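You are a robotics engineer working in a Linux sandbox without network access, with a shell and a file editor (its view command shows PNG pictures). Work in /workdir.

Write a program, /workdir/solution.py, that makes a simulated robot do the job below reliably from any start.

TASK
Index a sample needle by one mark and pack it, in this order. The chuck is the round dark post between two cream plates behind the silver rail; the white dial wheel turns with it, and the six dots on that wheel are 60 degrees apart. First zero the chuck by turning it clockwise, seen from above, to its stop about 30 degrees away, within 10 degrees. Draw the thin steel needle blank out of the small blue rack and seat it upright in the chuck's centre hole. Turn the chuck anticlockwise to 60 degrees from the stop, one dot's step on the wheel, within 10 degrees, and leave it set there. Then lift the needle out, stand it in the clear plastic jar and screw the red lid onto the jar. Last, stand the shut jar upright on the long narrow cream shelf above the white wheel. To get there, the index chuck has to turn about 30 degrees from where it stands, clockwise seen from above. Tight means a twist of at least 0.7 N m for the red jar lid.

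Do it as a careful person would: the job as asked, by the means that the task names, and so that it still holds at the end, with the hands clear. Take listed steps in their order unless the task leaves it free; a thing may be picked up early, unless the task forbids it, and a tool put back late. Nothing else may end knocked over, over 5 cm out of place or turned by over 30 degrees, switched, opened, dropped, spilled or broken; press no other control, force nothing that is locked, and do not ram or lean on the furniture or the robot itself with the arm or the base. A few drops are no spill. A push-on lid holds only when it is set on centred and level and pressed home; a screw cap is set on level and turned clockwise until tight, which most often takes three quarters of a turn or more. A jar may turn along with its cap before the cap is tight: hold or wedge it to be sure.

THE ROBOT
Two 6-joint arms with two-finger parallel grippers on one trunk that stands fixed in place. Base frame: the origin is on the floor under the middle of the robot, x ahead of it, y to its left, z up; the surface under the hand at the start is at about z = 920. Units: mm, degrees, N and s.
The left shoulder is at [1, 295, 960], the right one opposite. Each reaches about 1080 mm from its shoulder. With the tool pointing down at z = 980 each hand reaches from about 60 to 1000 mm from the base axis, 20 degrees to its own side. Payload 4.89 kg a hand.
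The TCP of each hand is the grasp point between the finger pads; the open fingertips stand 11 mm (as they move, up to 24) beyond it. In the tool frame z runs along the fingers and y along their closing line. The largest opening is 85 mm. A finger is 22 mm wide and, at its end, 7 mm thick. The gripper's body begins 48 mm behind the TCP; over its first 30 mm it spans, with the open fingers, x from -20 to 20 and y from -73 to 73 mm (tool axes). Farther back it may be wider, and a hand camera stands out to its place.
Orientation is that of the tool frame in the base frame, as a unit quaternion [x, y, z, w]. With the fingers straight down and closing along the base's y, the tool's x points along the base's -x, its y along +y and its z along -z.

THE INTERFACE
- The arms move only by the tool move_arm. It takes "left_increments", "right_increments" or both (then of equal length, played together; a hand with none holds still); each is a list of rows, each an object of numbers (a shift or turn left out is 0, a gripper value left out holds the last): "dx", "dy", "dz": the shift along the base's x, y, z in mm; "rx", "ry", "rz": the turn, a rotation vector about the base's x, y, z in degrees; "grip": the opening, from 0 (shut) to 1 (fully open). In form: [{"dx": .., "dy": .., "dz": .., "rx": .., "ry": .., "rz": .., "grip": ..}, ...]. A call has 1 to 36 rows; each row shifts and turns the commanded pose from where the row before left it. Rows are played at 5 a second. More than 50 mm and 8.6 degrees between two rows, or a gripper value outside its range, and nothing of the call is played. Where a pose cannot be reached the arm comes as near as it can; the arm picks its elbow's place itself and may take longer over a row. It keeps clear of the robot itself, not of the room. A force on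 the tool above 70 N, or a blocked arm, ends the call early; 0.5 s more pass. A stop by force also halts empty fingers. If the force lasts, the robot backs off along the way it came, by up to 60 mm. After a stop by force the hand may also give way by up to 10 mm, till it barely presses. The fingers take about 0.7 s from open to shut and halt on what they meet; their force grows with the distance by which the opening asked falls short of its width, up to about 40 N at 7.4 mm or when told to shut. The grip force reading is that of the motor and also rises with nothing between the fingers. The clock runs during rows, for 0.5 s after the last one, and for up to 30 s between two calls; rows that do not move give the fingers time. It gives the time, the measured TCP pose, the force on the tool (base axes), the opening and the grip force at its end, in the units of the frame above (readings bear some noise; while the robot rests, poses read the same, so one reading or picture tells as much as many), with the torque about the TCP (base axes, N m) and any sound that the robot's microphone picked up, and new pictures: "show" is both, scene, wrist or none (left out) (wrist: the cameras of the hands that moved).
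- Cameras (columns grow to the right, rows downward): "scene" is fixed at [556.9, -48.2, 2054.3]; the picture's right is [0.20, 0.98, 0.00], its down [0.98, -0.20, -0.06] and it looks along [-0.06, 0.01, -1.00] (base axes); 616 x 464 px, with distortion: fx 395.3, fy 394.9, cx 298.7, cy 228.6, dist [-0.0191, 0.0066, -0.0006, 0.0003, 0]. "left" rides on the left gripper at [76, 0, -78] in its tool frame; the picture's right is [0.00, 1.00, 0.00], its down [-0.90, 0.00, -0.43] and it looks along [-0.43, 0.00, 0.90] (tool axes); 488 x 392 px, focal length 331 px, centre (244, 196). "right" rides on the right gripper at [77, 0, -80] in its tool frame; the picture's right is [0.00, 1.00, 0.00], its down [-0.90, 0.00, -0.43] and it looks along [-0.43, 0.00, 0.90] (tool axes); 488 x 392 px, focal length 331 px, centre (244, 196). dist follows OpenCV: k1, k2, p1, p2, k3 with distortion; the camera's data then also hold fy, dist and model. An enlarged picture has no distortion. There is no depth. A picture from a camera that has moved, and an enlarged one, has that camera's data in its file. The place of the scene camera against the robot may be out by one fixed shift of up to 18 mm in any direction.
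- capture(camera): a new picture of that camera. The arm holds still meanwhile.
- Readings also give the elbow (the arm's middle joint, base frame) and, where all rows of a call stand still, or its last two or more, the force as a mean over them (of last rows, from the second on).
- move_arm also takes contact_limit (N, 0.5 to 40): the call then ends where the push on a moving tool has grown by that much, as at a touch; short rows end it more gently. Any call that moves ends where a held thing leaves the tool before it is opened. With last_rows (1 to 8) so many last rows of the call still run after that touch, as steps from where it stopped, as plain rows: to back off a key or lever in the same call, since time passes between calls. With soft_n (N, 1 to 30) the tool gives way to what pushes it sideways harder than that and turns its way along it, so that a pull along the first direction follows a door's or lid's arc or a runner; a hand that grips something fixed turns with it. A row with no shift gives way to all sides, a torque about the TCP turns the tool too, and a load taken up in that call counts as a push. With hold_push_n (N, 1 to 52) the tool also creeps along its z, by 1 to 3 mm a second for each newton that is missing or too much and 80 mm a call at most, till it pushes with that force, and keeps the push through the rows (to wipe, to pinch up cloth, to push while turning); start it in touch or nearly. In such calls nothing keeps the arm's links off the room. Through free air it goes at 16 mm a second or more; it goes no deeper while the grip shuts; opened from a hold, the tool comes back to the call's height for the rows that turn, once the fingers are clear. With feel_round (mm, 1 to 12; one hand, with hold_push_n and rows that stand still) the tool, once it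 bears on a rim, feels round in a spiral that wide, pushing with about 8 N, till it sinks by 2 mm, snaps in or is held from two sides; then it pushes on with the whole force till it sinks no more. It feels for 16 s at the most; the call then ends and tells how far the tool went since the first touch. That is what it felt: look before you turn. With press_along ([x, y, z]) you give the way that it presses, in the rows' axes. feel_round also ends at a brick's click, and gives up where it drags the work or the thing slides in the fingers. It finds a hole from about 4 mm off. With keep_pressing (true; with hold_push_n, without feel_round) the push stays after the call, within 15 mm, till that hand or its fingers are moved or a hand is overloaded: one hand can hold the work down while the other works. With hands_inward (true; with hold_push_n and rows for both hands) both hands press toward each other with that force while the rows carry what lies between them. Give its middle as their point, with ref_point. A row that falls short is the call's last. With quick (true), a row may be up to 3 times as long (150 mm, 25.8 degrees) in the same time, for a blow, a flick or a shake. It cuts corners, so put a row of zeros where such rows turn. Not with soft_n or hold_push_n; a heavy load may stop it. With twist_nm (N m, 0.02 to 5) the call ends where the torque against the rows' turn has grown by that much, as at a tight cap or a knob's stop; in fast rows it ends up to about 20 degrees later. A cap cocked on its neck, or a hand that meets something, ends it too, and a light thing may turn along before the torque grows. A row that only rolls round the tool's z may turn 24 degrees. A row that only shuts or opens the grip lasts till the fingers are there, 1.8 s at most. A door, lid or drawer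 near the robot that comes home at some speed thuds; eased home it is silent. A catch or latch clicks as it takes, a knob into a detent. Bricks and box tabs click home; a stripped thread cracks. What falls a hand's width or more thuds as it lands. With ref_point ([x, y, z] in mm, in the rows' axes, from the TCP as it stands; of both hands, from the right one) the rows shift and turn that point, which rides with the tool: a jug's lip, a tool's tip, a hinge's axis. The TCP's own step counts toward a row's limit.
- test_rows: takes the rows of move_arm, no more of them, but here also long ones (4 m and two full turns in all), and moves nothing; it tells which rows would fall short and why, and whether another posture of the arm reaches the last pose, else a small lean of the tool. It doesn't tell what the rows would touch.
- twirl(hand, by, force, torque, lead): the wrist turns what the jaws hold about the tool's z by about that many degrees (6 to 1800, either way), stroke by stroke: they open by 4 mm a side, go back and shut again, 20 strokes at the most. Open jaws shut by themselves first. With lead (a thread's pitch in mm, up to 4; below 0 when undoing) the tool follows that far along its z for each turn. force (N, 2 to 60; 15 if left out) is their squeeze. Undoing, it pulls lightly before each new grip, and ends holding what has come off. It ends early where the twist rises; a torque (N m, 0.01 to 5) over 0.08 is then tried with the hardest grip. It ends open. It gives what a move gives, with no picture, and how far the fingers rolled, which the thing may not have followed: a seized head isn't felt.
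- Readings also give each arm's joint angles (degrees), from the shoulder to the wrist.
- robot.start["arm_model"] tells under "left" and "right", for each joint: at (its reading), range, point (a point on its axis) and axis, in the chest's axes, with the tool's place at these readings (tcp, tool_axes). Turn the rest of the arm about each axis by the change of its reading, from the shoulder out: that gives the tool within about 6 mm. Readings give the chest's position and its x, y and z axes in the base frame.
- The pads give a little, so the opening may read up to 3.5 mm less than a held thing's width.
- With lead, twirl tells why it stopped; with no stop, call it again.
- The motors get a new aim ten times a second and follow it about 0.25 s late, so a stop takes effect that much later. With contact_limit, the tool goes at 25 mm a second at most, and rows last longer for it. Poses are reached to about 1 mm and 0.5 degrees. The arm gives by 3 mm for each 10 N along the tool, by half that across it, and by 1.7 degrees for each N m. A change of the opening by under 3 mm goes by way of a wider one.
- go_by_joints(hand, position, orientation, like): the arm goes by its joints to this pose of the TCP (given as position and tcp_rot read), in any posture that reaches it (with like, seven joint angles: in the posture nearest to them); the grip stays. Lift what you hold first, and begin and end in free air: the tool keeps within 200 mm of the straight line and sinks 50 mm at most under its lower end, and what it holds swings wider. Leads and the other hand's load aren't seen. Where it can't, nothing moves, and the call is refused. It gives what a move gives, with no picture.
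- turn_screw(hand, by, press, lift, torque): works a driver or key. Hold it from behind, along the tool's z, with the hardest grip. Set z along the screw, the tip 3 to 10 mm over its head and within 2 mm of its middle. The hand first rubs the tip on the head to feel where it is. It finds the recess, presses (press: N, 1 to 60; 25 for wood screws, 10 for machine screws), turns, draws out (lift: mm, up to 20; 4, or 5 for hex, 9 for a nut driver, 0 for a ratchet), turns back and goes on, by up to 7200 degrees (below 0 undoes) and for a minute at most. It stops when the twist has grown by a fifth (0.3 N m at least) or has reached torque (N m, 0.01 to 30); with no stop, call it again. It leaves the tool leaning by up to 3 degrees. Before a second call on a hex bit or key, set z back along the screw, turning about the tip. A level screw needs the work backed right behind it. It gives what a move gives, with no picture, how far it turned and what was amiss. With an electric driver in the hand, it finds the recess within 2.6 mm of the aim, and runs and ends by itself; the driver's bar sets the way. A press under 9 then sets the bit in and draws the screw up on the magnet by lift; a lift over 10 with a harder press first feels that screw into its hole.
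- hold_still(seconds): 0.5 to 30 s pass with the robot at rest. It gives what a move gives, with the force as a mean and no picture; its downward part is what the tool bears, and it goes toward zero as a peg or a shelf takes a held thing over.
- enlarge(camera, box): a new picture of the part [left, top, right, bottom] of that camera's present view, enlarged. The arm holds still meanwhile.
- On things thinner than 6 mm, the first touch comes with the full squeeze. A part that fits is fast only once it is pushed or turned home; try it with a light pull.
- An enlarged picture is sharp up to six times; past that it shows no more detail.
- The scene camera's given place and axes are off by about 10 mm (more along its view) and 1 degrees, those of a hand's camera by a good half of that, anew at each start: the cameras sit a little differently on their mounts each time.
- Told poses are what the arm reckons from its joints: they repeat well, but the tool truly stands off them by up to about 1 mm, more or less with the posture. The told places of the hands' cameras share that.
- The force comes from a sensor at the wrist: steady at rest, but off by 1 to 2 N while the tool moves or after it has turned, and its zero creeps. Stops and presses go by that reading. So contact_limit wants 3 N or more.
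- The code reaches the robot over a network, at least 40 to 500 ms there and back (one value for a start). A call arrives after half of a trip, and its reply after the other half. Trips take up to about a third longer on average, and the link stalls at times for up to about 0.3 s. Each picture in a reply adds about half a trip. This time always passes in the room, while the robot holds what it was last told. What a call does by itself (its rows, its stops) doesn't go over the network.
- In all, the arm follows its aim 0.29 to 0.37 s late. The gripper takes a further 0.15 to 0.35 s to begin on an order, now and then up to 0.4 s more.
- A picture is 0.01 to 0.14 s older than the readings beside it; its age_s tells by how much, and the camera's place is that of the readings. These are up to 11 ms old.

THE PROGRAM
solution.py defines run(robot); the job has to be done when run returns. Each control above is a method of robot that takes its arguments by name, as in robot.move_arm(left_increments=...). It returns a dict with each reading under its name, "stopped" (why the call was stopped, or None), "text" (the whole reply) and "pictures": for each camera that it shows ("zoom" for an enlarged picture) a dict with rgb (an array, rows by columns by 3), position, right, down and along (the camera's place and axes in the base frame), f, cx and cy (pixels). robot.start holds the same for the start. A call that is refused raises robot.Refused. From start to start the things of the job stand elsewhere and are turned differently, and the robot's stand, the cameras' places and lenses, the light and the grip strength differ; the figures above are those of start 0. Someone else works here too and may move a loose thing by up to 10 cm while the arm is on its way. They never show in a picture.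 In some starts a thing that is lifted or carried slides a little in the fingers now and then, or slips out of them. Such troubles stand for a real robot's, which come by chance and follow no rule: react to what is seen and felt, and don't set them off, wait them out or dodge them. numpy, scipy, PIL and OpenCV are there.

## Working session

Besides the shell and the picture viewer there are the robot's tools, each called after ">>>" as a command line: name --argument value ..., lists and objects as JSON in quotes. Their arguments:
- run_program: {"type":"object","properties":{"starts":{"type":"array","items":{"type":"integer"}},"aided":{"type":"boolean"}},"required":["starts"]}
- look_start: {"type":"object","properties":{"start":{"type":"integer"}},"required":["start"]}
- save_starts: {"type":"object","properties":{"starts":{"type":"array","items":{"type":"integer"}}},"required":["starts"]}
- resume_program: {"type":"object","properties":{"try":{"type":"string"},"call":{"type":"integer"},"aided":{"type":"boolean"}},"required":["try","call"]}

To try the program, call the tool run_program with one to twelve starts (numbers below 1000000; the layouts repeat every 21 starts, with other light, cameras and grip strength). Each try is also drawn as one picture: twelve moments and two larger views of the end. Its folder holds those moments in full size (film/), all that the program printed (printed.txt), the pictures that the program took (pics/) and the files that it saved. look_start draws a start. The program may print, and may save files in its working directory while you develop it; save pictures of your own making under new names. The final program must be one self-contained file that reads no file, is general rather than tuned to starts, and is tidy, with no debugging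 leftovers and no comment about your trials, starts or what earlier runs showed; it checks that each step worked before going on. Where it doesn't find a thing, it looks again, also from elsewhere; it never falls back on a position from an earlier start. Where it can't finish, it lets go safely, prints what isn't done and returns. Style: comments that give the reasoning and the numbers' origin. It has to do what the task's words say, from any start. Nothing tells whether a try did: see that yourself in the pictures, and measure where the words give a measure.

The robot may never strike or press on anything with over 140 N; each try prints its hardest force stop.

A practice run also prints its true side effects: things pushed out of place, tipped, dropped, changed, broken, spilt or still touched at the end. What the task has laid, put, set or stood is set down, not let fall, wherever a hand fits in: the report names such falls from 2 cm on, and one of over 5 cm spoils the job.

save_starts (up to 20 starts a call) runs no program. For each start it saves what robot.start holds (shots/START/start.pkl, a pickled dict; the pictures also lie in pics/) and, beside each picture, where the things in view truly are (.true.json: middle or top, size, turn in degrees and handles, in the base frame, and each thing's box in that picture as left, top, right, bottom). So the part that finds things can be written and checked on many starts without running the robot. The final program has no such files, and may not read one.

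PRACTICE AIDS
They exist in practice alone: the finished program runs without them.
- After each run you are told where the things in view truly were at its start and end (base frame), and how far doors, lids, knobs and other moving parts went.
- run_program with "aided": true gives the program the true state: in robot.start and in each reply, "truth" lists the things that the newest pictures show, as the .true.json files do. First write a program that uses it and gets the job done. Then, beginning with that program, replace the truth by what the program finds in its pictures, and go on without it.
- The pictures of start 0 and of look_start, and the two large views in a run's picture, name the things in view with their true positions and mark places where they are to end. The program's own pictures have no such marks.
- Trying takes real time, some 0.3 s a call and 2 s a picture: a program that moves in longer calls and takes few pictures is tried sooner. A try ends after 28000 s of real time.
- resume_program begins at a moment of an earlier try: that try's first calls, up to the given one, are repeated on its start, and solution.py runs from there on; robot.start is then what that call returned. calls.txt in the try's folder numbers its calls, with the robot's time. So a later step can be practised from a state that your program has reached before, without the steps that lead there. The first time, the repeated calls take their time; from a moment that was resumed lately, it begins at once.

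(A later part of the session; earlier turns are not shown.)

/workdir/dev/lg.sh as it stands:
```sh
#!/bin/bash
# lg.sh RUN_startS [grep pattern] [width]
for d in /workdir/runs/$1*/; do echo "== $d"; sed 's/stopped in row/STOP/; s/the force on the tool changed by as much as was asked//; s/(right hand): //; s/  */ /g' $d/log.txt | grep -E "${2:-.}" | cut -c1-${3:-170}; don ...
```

>>> run_program --starts '[0,1,2,4,5,7,9,12,16,18]' --aided true

```text
start 0: the program ran to its end; ended at 378 s after 210 calls; force stops 0; side effects: none; picture: runs/048_start0/film.png
truly, at the start (base frame, mm): index chuck middle [685.0, -183.0, 1006.0], turned to 30.0 degrees (shut 0.0, open 240.0); needle blank middle [366.0, 167.0, 986.0], turned -90.0 degrees; index chuck bore top [685.0, -183.0, 1000.0], turned -60.0 degrees; needle jar middle [459.0, 0.0, 994.0], turned 25.0 degrees; narrow feed shelf top [800.0, -40.0, 1078.0], turned -90.0 degrees; blue needle rack middle [400.0, 169.0, 942.0], turned 0.0 degrees; banded card pack middle [402.0, 295.0, 957.0], turned -90.0 degrees; red jar lid middle [380.0, -200.0, 927.0], turned -90.0 degrees; card holder middle [400.0, 295.0, 950.0], turned -90.0 degrees; needle pallet middle [711.0, -372.0, 1196.0], turned -90.0 degrees; white index wheel middle [654.0, 18.0, 975.0], turned to 30.0 degrees (shut 0.0, open 240.0); needle pallet middle [710.0, -371.0, 1176.0], turned -91.0 degrees; needle pallet middle [711.0, -373.0, 1155.0], turned -90.0 degrees
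truly, at the end (base frame, mm): index chuck middle [685.0, -183.0, 1006.0], turned to 30.0 degrees (shut 0.0, open 240.0); needle blank middle [470.0, -1.0, 983.0], turned 152.0 degrees; index chuck bore top [685.0, -183.0, 1000.0], turned -60.0 degrees; needle jar middle [459.0, 0.0, 994.0], turned 25.0 degrees; narrow feed shelf top [800.0, -40.0, 1078.0], turned -90.0 degrees; white index wheel middle [654.0, 18.0, 975.0], turned to 30.0 degrees (shut 0.0, open 240.0); blue needle rack middle [400.0, 169.0, 942.0], turned 0.0 degrees; red jar lid middle [380.0, -200.0, 927.0], turned -90.0 degrees; banded card pack middle [402.0, 295.0, 957.0], turned -90.0 degrees; card holder middle [400.0, 295.0, 950.0], turned -90.0 degrees; needle pallet middle [710.0, -372.0, 1135.0], turned -90.0 degrees; needle pallet middle [711.0, -371.0, 1114.0], turned -91.0 degrees; needle pallet middle [710.0, -371.0, 1176.0], turned -91.0 degrees; needle pallet middle [711.0, -373.0, 1155.0], turned -90.0 degrees; needle pallet middle [710.0, -373.0, 1094.0], turned -90.0 degrees; needle pallet middle [711.0, -372.0, 1196.0], turned -90.0 degrees
truly, parts that move: index chuck turns from 0 (shut) to 240 (open) degrees: 30 at the start, 30 to 30 on the way, 30 at the end; white index wheel turns from 0 (shut) to 240 (open) degrees: 30 at the start, 30 to 30 on the way, 30 at the end

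start 1: the program ran to its end; ended at 249 s after 148 calls; force stops 0; side effects: none; picture: runs/048_start1/film.png
truly, at the start (base frame, mm): index chuck middle [685.0, -133.0, 1006.0], turned to 30.0 degrees (shut 0.0, open 240.0); needle blank middle [366.0, 202.0, 986.0], turned -90.0 degrees; index chuck bore top [685.0, -133.0, 1000.0], turned -60.0 degrees; needle jar middle [486.0, -3.0, 994.0], turned -132.0 degrees; narrow feed shelf top [800.0, 10.0, 1078.0], turned -90.0 degrees; blue needle rack middle [400.0, 204.0, 942.0], turned 0.0 degrees; red jar lid middle [380.0, -150.0, 927.0], turned -90.0 degrees; banded card pack middle [402.0, 345.0, 957.0], turned -90.0 degrees; card holder middle [400.0, 345.0, 950.0], turned -90.0 degrees; needle pallet middle [711.0, -322.0, 1196.0], turned -90.0 degrees; needle pallet middle [710.0, -321.0, 1176.0], turned -91.0 degrees; needle pallet middle [711.0, -323.0, 1155.0], turned -90.0 degrees; needle pallet middle [710.0, -322.0, 1135.0], turned -90.0 degrees; needle pallet middle [711.0, -321.0, 1114.0], turned -91.0 degrees; white index wheel middle [654.0, 68.0, 975.0], turned to 30.0 degrees (shut 0.0, open 240.0); needle pallet middle [710.0, -323.0, 1094.0], turned -90.0 degrees
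truly, at the end (base frame, mm): index chuck middle [685.0, -133.0, 1006.0], turned to 30.0 degrees (shut 0.0, open 240.0); needle blank middle [475.0, 41.0, 983.0], turned -49.0 degrees; needle jar middle [486.0, 38.0, 994.0], turned -133.0 degrees; narrow feed shelf top [800.0, 10.0, 1078.0], turned -90.0 degrees; white index wheel middle [654.0, 68.0, 975.0], turned to 30.0 degrees (shut 0.0, open 240.0); blue needle rack middle [401.0, 204.0, 942.0], turned 0.0 degrees; red jar lid middle [380.0, -150.0, 927.0], turned -90.0 degrees; banded card pack middle [402.0, 345.0, 957.0], turned -90.0 degrees; card holder middle [400.0, 345.0, 950.0], turned -90.0 degrees; needle pallet middle [710.0, -322.0, 1135.0], turned -90.0 degrees; needle pallet middle [711.0, -321.0, 1114.0], turned -91.0 degrees; needle pallet middle [710.0, -321.0, 1176.0], turned -91.0 degrees; needle pallet middle [711.0, -323.0, 1155.0], turned -90.0 degrees; needle pallet middle [710.0, -323.0, 1094.0], turned -90.0 degrees; needle pallet middle [711.0, -322.0, 1196.0], turned -90.0 degrees; needle pallet middle [711.0, -322.0, 1073.0], turned -90.0 degrees
truly, parts that move: index chuck turns from 0 (shut) to 240 (open) degrees: 30 at the start, 30 to 30 on the way, 30 at the end; white index wheel turns from 0 (shut) to 240 (open) degrees: 30 at the start, 30 to 30 on the way, 30 at the end

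start 2: the program ran to its end; ended at 318 s after 144 calls; force stops 0; side effects: none; picture: runs/048_start2/film.png
truly, at the start (base frame, mm): index chuck middle [685.0, -133.0, 1006.0], turned to 30.0 degrees (shut 0.0, open 240.0); needle blank middle [366.0, 109.0, 986.0], turned -90.0 degrees; index chuck bore top [685.0, -133.0, 1000.0], turned -60.0 degrees; needle jar middle [328.0, -66.0, 994.0], turned -31.0 degrees; narrow feed shelf top [800.0, 10.0, 1078.0], turned -90.0 degrees; blue needle rack middle [400.0, 111.0, 942.0], turned 0.0 degrees; needle pallet middle [711.0, -322.0, 1196.0], turned -90.0 degrees; needle pallet middle [710.0, -321.0, 1176.0], turned -91.0 degrees; needle pallet middle [711.0, -323.0, 1155.0], turned -90.0 degrees; banded card pack middle [402.0, 345.0, 957.0], turned -90.0 degrees; needle pallet middle [710.0, -322.0, 1135.0], turned -90.0 degrees; white index wheel middle [654.0, 68.0, 975.0], turned to 30.0 degrees (shut 0.0, open 240.0); card holder middle [400.0, 345.0, 950.0], turned -90.0 degrees; needle pallet middle [711.0, -321.0, 1114.0], turned -91.0 degrees; red jar lid middle [380.0, -150.0, 927.0], turned -90.0 degrees; needle pallet middle [710.0, -323.0, 1094.0], turned -90.0 degrees
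truly, at the end (base frame, mm): index chuck middle [685.0, -133.0, 1006.0], turned to 30.0 degrees (shut 0.0, open 240.0); needle blank middle [399.0, 4.0, 983.0], turned 169.0 degrees; index chuck bore top [685.0, -133.0, 1000.0], turned -60.0 degrees; needle jar middle [388.0, 4.0, 994.0], turned -31.0 degrees; narrow feed shelf top [800.0, 10.0, 1078.0], turned -90.0 degrees; blue needle rack middle [400.0, 111.0, 942.0], turned 0.0 degrees; red jar lid middle [380.0, -150.0, 927.0], turned -90.0 degrees; white index wheel middle [654.0, 68.0, 975.0], turned to 30.0 degrees (shut 0.0, open 240.0); banded card pack middle [402.0, 345.0, 957.0], turned -90.0 degrees; card holder middle [400.0, 345.0, 950.0], turned -90.0 degrees; needle pallet middle [710.0, -322.0, 1135.0], turned -90.0 degrees; needle pallet middle [711.0, -321.0, 1114.0], turned -91.0 degrees; needle pallet middle [710.0, -321.0, 1176.0], turned -91.0 degrees; needle pallet middle [711.0, -323.0, 1155.0], turned -90.0 degrees; needle pallet middle [710.0, -323.0, 1094.0], turned -90.0 degrees
truly, parts that move: index chuck turns from 0 (shut) to 240 (open) degrees: 30 at the start, 30 to 30 on the way, 30 at the end; white index wheel turns from 0 (shut) to 240 (open) degrees: 30 at the start, 30 to 30 on the way, 30 at the end

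start 4: the program ran to its end; ended at 334 s after 237 calls; force stops 0; side effects: none; picture: runs/048_start4/film.png
truly, at the start (base frame, mm): index chuck middle [685.0, -133.0, 1006.0], turned to 30.0 degrees (shut 0.0, open 240.0); needle blank middle [366.0, 183.0, 986.0], turned -90.0 degrees; index chuck bore top [685.0, -133.0, 1000.0], turned -60.0 degrees; needle jar middle [430.0, -11.0, 994.0], turned -74.0 degrees; narrow feed shelf top [800.0, 10.0, 1078.0], turned -90.0 degrees; blue needle rack middle [400.0, 185.0, 942.0], turned 0.0 degrees; red jar lid middle [380.0, -150.0, 927.0], turned -90.0 degrees; banded card pack middle [402.0, 345.0, 957.0], turned -90.0 degrees; needle pallet middle [711.0, -322.0, 1196.0], turned -90.0 degrees; card holder middle [400.0, 345.0, 950.0], turned -90.0 degrees; white index wheel middle [654.0, 68.0, 975.0], turned to 30.0 degrees (shut 0.0, open 240.0); needle pallet middle [710.0, -321.0, 1176.0], turned -90.0 degrees; needle pallet middle [711.0, -323.0, 1155.0], turned -89.0 degrees; needle pallet middle [710.0, -322.0, 1135.0], turned -90.0 degrees; needle pallet middle [711.0, -321.0, 1114.0], turned -91.0 degrees
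truly, at the end (base frame, mm): index chuck middle [685.0, -133.0, 1006.0], turned to 30.0 degrees (shut 0.0, open 240.0); needle blank middle [619.0, -135.0, 1005.0], turned -141.0 degrees; index chuck bore top [685.0, -133.0, 1000.0], turned -60.0 degrees; needle jar middle [430.0, -11.0, 994.0], turned -74.0 degrees; narrow feed shelf top [800.0, 10.0, 1078.0], turned -90.0 degrees; red jar lid middle [380.0, -150.0, 927.0], turned -90.0 degrees; needle pallet middle [711.0, -322.0, 1196.0], turned -90.0 degrees; needle pallet middle [710.0, -321.0, 1176.0], turned -90.0 degrees; white index wheel middle [654.0, 68.0, 975.0], turned to 30.0 degrees (shut 0.0, open 240.0); needle pallet middle [711.0, -323.0, 1155.0], turned -89.0 degrees; needle pallet middle [710.0, -322.0, 1135.0], turned -90.0 degrees; needle pallet middle [711.0, -321.0, 1114.0], turned -91.0 degrees; banded card pack middle [402.0, 345.0, 957.0], turned -90.0 degrees; needle pallet middle [710.0, -323.0, 1094.0], turned -90.0 degrees; blue needle rack middle [400.0, 185.0, 942.0], turned 0.0 degrees; card holder middle [400.0, 345.0, 950.0], turned -90.0 degrees
truly, parts that move: index chuck turns from 0 (shut) to 240 (open) degrees: 30 at the start, 30 to 30 on the way, 30 at the end; white index wheel turns from 0 (shut) to 240 (open) degrees: 30 at the start, 30 to 30 on the way, 30 at the end
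Stopped: the needle is not to be seen. Not done: seating the needle in the chuck; indexing the chuck; standing the needle in the jar; setting the lid on the jar; screwing the lid down; tightening the lid; standing the jar on the shelf

start 5: the program ran to its end; ended at 330 s after 233 calls; force stops 0; side effects: none; picture: runs/048_start5/film.png
truly, at the start (base frame, mm): index chuck middle [685.0, -183.0, 1006.0], turned to 30.0 degrees (shut 0.0, open 240.0); needle blank middle [366.0, 140.0, 986.0], turned -90.0 degrees; index chuck bore top [685.0, -183.0, 1000.0], turned -60.0 degrees; needle jar middle [460.0, -161.0, 994.0], turned -113.0 degrees; narrow feed shelf top [800.0, -40.0, 1078.0], turned -90.0 degrees; needle pallet middle [711.0, -372.0, 1196.0], turned -90.0 degrees; needle pallet middle [710.0, -372.0, 1135.0], turned -90.0 degrees; needle pallet middle [711.0, -371.0, 1114.0], turned -91.0 degrees; needle pallet middle [710.0, -373.0, 1094.0], turned -90.0 degrees; needle pallet middle [711.0, -372.0, 1073.0], turned -90.0 degrees; needle pallet middle [710.0, -371.0, 1053.0], turned -91.0 degrees; blue needle rack middle [400.0, 142.0, 942.0], turned 0.0 degrees; needle pallet middle [711.0, -373.0, 1033.0], turned -90.0 degrees; red jar lid middle [380.0, -200.0, 927.0], turned -90.0 degrees; needle pallet middle [710.0, -372.0, 1012.0], turned -90.0 degrees; needle pallet middle [711.0, -371.0, 992.0], turned -91.0 degrees
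truly, at the end (base frame, mm): index chuck middle [685.0, -183.0, 1006.0], turned to 30.0 degrees (shut 0.0, open 240.0); needle blank middle [560.0, -187.0, 964.0], turned -93.0 degrees; index chuck bore top [685.0, -183.0, 1000.0], turned -60.0 degrees; needle jar middle [460.0, -161.0, 994.0], turned -113.0 degrees; narrow feed shelf top [800.0, -40.0, 1078.0], turned -90.0 degrees; white index wheel middle [654.0, 18.0, 975.0], turned to 30.0 degrees (shut 0.0, open 240.0); red jar lid middle [380.0, -200.0, 927.0], turned -90.0 degrees; blue needle rack middle [399.0, 141.0, 942.0], turned 1.0 degrees; needle pallet middle [711.0, -372.0, 1196.0], turned -90.0 degrees; needle pallet middle [710.0, -372.0, 1135.0], turned -90.0 degrees; banded card pack middle [402.0, 295.0, 957.0], turned -90.0 degrees; needle pallet middle [711.0, -371.0, 1114.0], turned -91.0 degrees; needle pallet middle [710.0, -373.0, 1094.0], turned -90.0 degrees; card holder middle [400.0, 295.0, 950.0], turned -90.0 degrees
truly, parts that move: index chuck turns from 0 (shut) to 240 (open) degrees: 30 at the start, 30 to 30 on the way, 30 at the end; white index wheel turns from 0 (shut) to 240 (open) degrees: 30 at the start, 30 to 30 on the way, 30 at the end
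Stopped: the needle is not to be seen. Not done: seating the needle in the chuck; indexing the chuck; standing the needle in the jar; setting the lid on the jar; screwing the lid down; tightening the lid; standing the jar on the shelf

start 7: the program ran to its end; ended at 321 s after 170 calls; force stops 0; side effects: none; picture: runs/048_start7/film.png
truly, at the start (base frame, mm): index chuck middle [685.0, -133.0, 1006.0], turned to 30.0 degrees (shut 0.0, open 240.0); needle blank middle [366.0, 125.0, 986.0], turned -90.0 degrees; index chuck bore top [685.0, -133.0, 1000.0], turned -60.0 degrees; needle jar middle [488.0, -180.0, 994.0], turned -124.0 degrees; narrow feed shelf top [800.0, 10.0, 1078.0], turned -90.0 degrees; blue needle rack middle [400.0, 127.0, 942.0], turned 0.0 degrees; red jar lid middle [380.0, -150.0, 927.0], turned -90.0 degrees; banded card pack middle [402.0, 345.0, 957.0], turned -90.0 degrees; white index wheel middle [654.0, 68.0, 975.0], turned to 30.0 degrees (shut 0.0, open 240.0); needle pallet middle [711.0, -322.0, 1196.0], turned -90.0 degrees; card holder middle [400.0, 345.0, 950.0], turned -90.0 degrees; needle pallet middle [710.0, -321.0, 1176.0], turned -91.0 degrees; needle pallet middle [711.0, -323.0, 1155.0], turned -90.0 degrees; needle pallet middle [710.0, -322.0, 1135.0], turned -90.0 degrees
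truly, at the end (base frame, mm): index chuck middle [685.0, -133.0, 1006.0], turned to 30.0 degrees (shut 0.0, open 240.0); needle blank middle [487.0, -177.0, 984.0], turned -156.0 degrees; index chuck bore top [685.0, -133.0, 1000.0], turned -60.0 degrees; needle jar middle [488.0, -180.0, 994.0], turned -124.0 degrees; narrow feed shelf top [800.0, 10.0, 1078.0], turned -90.0 degrees; red jar lid middle [380.0, -150.0, 927.0], turned -90.0 degrees; needle pallet middle [710.0, -322.0, 1135.0], turned -90.0 degrees; needle pallet middle [711.0, -321.0, 1114.0], turned -91.0 degrees; needle pallet middle [711.0, -323.0, 1155.0], turned -90.0 degrees; needle pallet middle [710.0, -321.0, 1176.0], turned -91.0 degrees; needle pallet middle [710.0, -323.0, 1094.0], turned -90.0 degrees; needle pallet middle [711.0, -322.0, 1196.0], turned -90.0 degrees; needle pallet middle [711.0, -322.0, 1073.0], turned -90.0 degrees; needle pallet middle [710.0, -321.0, 1053.0], turned -91.0 degrees; needle pallet middle [711.0, -323.0, 1033.0], turned -90.0 degrees; needle pallet middle [710.0, -322.0, 1012.0], turned -90.0 degrees
truly, parts that move: index chuck turns from 0 (shut) to 240 (open) degrees: 30 at the start, 30 to 30 on the way, 30 at the end; white index wheel turns from 0 (shut) to 240 (open) degrees: 30 at the start, 30 to 30 on the way, 30 at the end

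start 9: the program ran to its end; ended at 144 s after 86 calls; force stops 0; side effects: none; picture: runs/048_start9/film.png
truly, at the start (base frame, mm): index chuck middle [685.0, -133.0, 1006.0], turned to 30.0 degrees (shut 0.0, open 240.0); needle blank middle [366.0, 220.0, 986.0], turned -90.0 degrees; index chuck bore top [685.0, -133.0, 1000.0], turned -60.0 degrees; needle jar middle [398.0, 104.0, 994.0], turned 128.0 degrees; narrow feed shelf top [800.0, 10.0, 1078.0], turned -90.0 degrees; blue needle rack middle [400.0, 222.0, 942.0], turned 0.0 degrees; banded card pack middle [402.0, 345.0, 957.0], turned -90.0 degrees; card holder middle [400.0, 345.0, 950.0], turned -90.0 degrees; red jar lid middle [380.0, -150.0, 927.0], turned -90.0 degrees; needle pallet middle [711.0, -322.0, 1196.0], turned -90.0 degrees; white index wheel middle [654.0, 68.0, 975.0], turned to 30.0 degrees (shut 0.0, open 240.0); needle pallet middle [710.0, -321.0, 1176.0], turned -90.0 degrees; needle pallet middle [711.0, -323.0, 1155.0], turned -89.0 degrees; needle pallet middle [710.0, -322.0, 1135.0], turned -90.0 degrees; needle pallet middle [711.0, -321.0, 1114.0], turned -91.0 degrees
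truly, at the end (base frame, mm): index chuck middle [685.0, -133.0, 1006.0], turned to 30.0 degrees (shut 0.0, open 240.0); needle blank middle [399.0, 92.0, 983.0], turned -28.0 degrees; index chuck bore top [685.0, -133.0, 1000.0], turned -60.0 degrees; needle jar middle [398.0, 104.0, 994.0], turned 128.0 degrees; narrow feed shelf top [800.0, 10.0, 1078.0], turned -90.0 degrees; blue needle rack middle [400.0, 222.0, 942.0], turned 0.0 degrees; white index wheel middle [654.0, 68.0, 975.0], turned to 30.0 degrees (shut 0.0, open 240.0); banded card pack middle [402.0, 345.0, 957.0], turned -90.0 degrees; card holder middle [400.0, 345.0, 950.0], turned -90.0 degrees
truly, parts that move: index chuck turns from 0 (shut) to 240 (open) degrees: 30 at the start, 30 to 30 on the way, 30 at the end; white index wheel turns from 0 (shut) to 240 (open) degrees: 30 at the start, 30 to 30 on the way, 30 at the end

start 12: the program ran to its end; ended at 266 s after 146 calls; force stops 0; side effects: none; picture: runs/048_start12/film.png
truly, at the start (base frame, mm): index chuck middle [685.0, -133.0, 1006.0], turned to 30.0 degrees (shut 0.0, open 240.0); needle blank middle [366.0, 111.0, 986.0], turned -90.0 degrees; index chuck bore top [685.0, -133.0, 1000.0], turned -60.0 degrees; needle jar middle [441.0, 9.0, 994.0], turned -31.0 degrees; narrow feed shelf top [800.0, 10.0, 1078.0], turned -90.0 degrees; blue needle rack middle [400.0, 113.0, 942.0], turned 0.0 degrees; red jar lid middle [380.0, -150.0, 927.0], turned -90.0 degrees; needle pallet middle [711.0, -322.0, 1196.0], turned -90.0 degrees; white index wheel middle [654.0, 68.0, 975.0], turned to 30.0 degrees (shut 0.0, open 240.0); banded card pack middle [402.0, 345.0, 957.0], turned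 -90.0 degrees; needle pallet middle [710.0, -321.0, 1176.0], turned -90.0 degrees; needle pallet middle [711.0, -323.0, 1155.0], turned -89.0 degrees; card holder middle [400.0, 345.0, 950.0], turned -90.0 degrees; needle pallet middle [710.0, -322.0, 1135.0], turned -90.0 degrees; needle pallet middle [711.0, -321.0, 1114.0], turned -91.0 degrees; needle pallet middle [710.0, -323.0, 1094.0], turned -90.0 degrees
truly, at the end (base frame, mm): index chuck middle [685.0, -133.0, 1006.0], turned to 30.0 degrees (shut 0.0, open 240.0); needle blank middle [433.0, 29.0, 983.0], turned -24.0 degrees; needle jar middle [422.0, 29.0, 994.0], turned -31.0 degrees; narrow feed shelf top [800.0, 10.0, 1078.0], turned -90.0 degrees; blue needle rack middle [400.0, 113.0, 942.0], turned 0.0 degrees; red jar lid middle [380.0, -150.0, 927.0], turned -90.0 degrees; white index wheel middle [654.0, 68.0, 975.0], turned to 30.0 degrees (shut 0.0, open 240.0); banded card pack middle [402.0, 345.0, 957.0], turned -90.0 degrees; card holder middle [400.0, 345.0, 950.0], turned -90.0 degrees; needle pallet middle [710.0, -322.0, 1135.0], turned -90.0 degrees; needle pallet middle [711.0, -321.0, 1114.0], turned -91.0 degrees; needle pallet middle [710.0, -321.0, 1176.0], turned -90.0 degrees; needle pallet middle [711.0, -323.0, 1155.0], turned -89.0 degrees; needle pallet middle [710.0, -323.0, 1094.0], turned -90.0 degrees; needle pallet middle [711.0, -322.0, 1196.0], turned -90.0 degrees; needle pallet middle [711.0, -322.0, 1073.0], turned -90.0 degrees
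truly, parts that move: index chuck turns from 0 (shut) to 240 (open) degrees: 30 at the start, 30 to 30 on the way, 30 at the end; white index wheel turns from 0 (shut) to 240 (open) degrees: 30 at the start, 30 to 30 on the way, 30 at the end

start 16: the program ran to its end; ended at 379 s after 228 calls; force stops 0; side effects: none; picture: runs/048_start16/film.png
truly, at the start (base frame, mm): index chuck middle [685.0, -183.0, 1006.0], turned to 30.0 degrees (shut 0.0, open 240.0); needle blank middle [366.0, 141.0, 986.0], turned -90.0 degrees; index chuck bore top [685.0, -183.0, 1000.0], turned -60.0 degrees; needle jar middle [462.0, -142.0, 994.0], turned -65.0 degrees; narrow feed shelf top [800.0, -40.0, 1078.0], turned -90.0 degrees; needle pallet middle [711.0, -372.0, 1196.0], turned -90.0 degrees; needle pallet middle [710.0, -371.0, 1176.0], turned -91.0 degrees; red jar lid middle [380.0, -200.0, 927.0], turned -90.0 degrees; needle pallet middle [710.0, -372.0, 1135.0], turned -90.0 degrees; blue needle rack middle [400.0, 143.0, 942.0], turned 0.0 degrees; needle pallet middle [711.0, -371.0, 1114.0], turned -91.0 degrees; needle pallet middle [710.0, -373.0, 1094.0], turned -90.0 degrees; needle pallet middle [711.0, -372.0, 1073.0], turned -90.0 degrees; needle pallet middle [710.0, -371.0, 1053.0], turned -91.0 degrees; white index wheel middle [654.0, 18.0, 975.0], turned to 30.0 degrees (shut 0.0, open 240.0)
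truly, at the end (base frame, mm): index chuck middle [685.0, -183.0, 1006.0], turned to 30.0 degrees (shut 0.0, open 240.0); needle blank middle [573.0, -189.0, 964.0], turned -88.0 degrees; index chuck bore top [685.0, -183.0, 1000.0], turned -60.0 degrees; needle jar middle [462.0, -142.0, 994.0], turned -65.0 degrees; narrow feed shelf top [800.0, -40.0, 1078.0], turned -90.0 degrees; white index wheel middle [654.0, 18.0, 975.0], turned to 30.0 degrees (shut 0.0, open 240.0); red jar lid middle [380.0, -200.0, 927.0], turned -90.0 degrees; blue needle rack middle [401.0, 143.0, 942.0], turned 0.0 degrees; needle pallet middle [711.0, -372.0, 1196.0], turned -90.0 degrees; needle pallet middle [710.0, -371.0, 1176.0], turned -91.0 degrees; needle pallet middle [710.0, -372.0, 1135.0], turned -90.0 degrees; banded card pack middle [402.0, 295.0, 957.0], turned -90.0 degrees; needle pallet middle [711.0, -371.0, 1114.0], turned -91.0 degrees; needle pallet middle [710.0, -373.0, 1094.0], turned -90.0 degrees; card holder middle [400.0, 295.0, 950.0], turned -90.0 degrees
truly, parts that move: index chuck turns from 0 (shut) to 240 (open) degrees: 30 at the start, 30 to 30 on the way, 30 at the end; white index wheel turns from 0 (shut) to 240 (open) degrees: 30 at the start, 30 to 30 on the way, 30 at the end
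Stopped: the needle is not to be seen. Not done: seating the needle in the chuck; indexing the chuck; standing the needle in the jar; setting the lid on the jar; screwing the lid down; tightening the lid; standing the jar on the shelf

start 18: the program ran to its end; ended at 244 s after 134 calls; force stops 0; side effects: none; picture: runs/048_start18/film.png
truly, at the start (base frame, mm): index chuck middle [735.0, -183.0, 1006.0], turned to 30.0 degrees (shut 0.0, open 240.0); needle blank middle [416.0, 174.0, 986.0], turned -90.0 degrees; index chuck bore top [735.0, -183.0, 1000.0], turned -60.0 degrees; needle jar middle [399.0, 15.0, 994.0], turned 65.0 degrees; narrow feed shelf top [850.0, -40.0, 1078.0], turned -90.0 degrees; blue needle rack middle [450.0, 176.0, 942.0], turned 0.0 degrees; banded card pack middle [452.0, 295.0, 957.0], turned -90.0 degrees; card holder middle [450.0, 295.0, 950.0], turned -90.0 degrees; red jar lid middle [430.0, -200.0, 927.0], turned -90.0 degrees; white index wheel middle [704.0, 18.0, 975.0], turned to 30.0 degrees (shut 0.0, open 240.0)
truly, at the end (base frame, mm): index chuck middle [735.0, -183.0, 1006.0], turned to 30.0 degrees (shut 0.0, open 240.0); needle blank middle [411.0, 11.0, 983.0], turned -131.0 degrees; index chuck bore top [735.0, -183.0, 1000.0], turned -60.0 degrees; needle jar middle [400.0, 15.0, 994.0], turned 65.0 degrees; narrow feed shelf top [850.0, -40.0, 1078.0], turned -90.0 degrees; blue needle rack middle [450.0, 175.0, 942.0], turned 1.0 degrees; red jar lid middle [430.0, -200.0, 927.0], turned -90.0 degrees; white index wheel middle [704.0, 18.0, 975.0], turned to 30.0 degrees (shut 0.0, open 240.0); banded card pack middle [452.0, 295.0, 957.0], turned -90.0 degrees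; card holder middle [450.0, 295.0, 950.0], turned -90.0 degrees
truly, parts that move: index chuck turns from 0 (shut) to 240 (open) degrees: 30 at the start, 30 to 30 on the way, 30 at the end; white index wheel turns from 0 (shut) to 240 (open) degrees: 30 at the start, 30 to 30 on the way, 30 at the end
```

```bash
cd /workdir/dev && ls; cat mk.sh; ./lg.sh 048 TROUBLE 200 | head -50
```

```text
__pycache__
ba.py
cal.py
e1.py
e2.py
e3.py
e4.py
e5.py
ed.py
full.py
geo.py
k1.py
k10.py
k11.py
k12.py
k2.py
k3.py
k4.py
k5.py
k6.py
k7.py
k9.py
kin.py
lg.sh
lib.py
lr.sh
m.png
m0.png
m1.png
m2.png
m3.png
mk.sh
p1_bak1.py
p1_vision.py
p2_bak1.py
p2_hand.py
p3_bak1.py
p3_job.py
p3_old.py
p9_shim.py
show.py
t2.py
truths.py
tv1.py
tv2.py
tv3.py
tv4.py
tv5.py
tv6.py
tv7.py
tv8.py
x1.py
x2.py
x3.py
xd.py
#!/bin/bash
cd /workdir/dev; cat p1_vision.py p2_hand.py p3_job.py > full.py
if [ "$1" = final ]; then cp full.py ../solution.py; else cat full.py p9_shim.py $1 > ../solution.py; fi
python3 -c "import ast;ast.parse(open('/workdir/solution.py').read())"; python3 -m pyflakes full.py 2>/dev/null; wc -l full.py
== /workdir/runs/048_start0/
!!! TROUBLE what the right hand held has slipped out
!!! TROUBLE what the right hand held has slipped out
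!!! TROUBLE what the right hand held has slipped out
== /workdir/runs/048_start1/
!!! TROUBLE what the right hand held has slipped out
== /workdir/runs/048_start12/
!!! TROUBLE what the right hand held has slipped out
== /workdir/runs/048_start16/
!!! TROUBLE what the right hand held has slipped out
!!! TROUBLE what the right hand held has slipped out
!!! TROUBLE the needle does not meet the chuck
!!! TROUBLE the needle is not to be seen in the chuck
!!! TROUBLE the needle is not to be seen
!!! TROUBLE the needle is not to be seen
!!! TROUBLE the needle is not to be seen
!!! TROUBLE the needle is not to be seen
!!! TROUBLE the needle is not to be seen
== /workdir/runs/048_start18/
!!! TROUBLE what the right hand held has slipped out
== /workdir/runs/048_start2/
!!! TROUBLE what the right hand held has slipped out
== /workdir/runs/048_start4/
!!! TROUBLE what the right hand held has slipped out
!!! TROUBLE the needle is not to be seen in the chuck
!!! TROUBLE the needle is not to be seen
!!! TROUBLE the needle is not to be seen
!!! TROUBLE the needle is not to be seen
!!! TROUBLE the needle is not to be seen
!!! TROUBLE the needle is not to be seen
!!! TROUBLE the needle is not to be seen
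!!! TROUBLE the needle is not to be seen
== /workdir/runs/048_start5/
!!! TROUBLE what the right hand held has slipped out
!!! TROUBLE the needle is not to be seen
!!! TROUBLE the needle is not to be seen
!!! TROUBLE the needle is not to be seen
!!! TROUBLE the needle is not to be seen
!!! TROUBLE the needle is not to be seen
!!! TROUBLE the needle is not to be seen
!!! TROUBLE the needle is not to be seen
!!! TROUBLE the needle is not to be seen
== /workdir/runs/048_start7/
!!! TROUBLE what the right hand held has slipped out
!!! TROUBLE what the right hand held has slipped out
== /workdir/runs/048_start9/
!!! TROUBLE what the right hand held has slipped out
```

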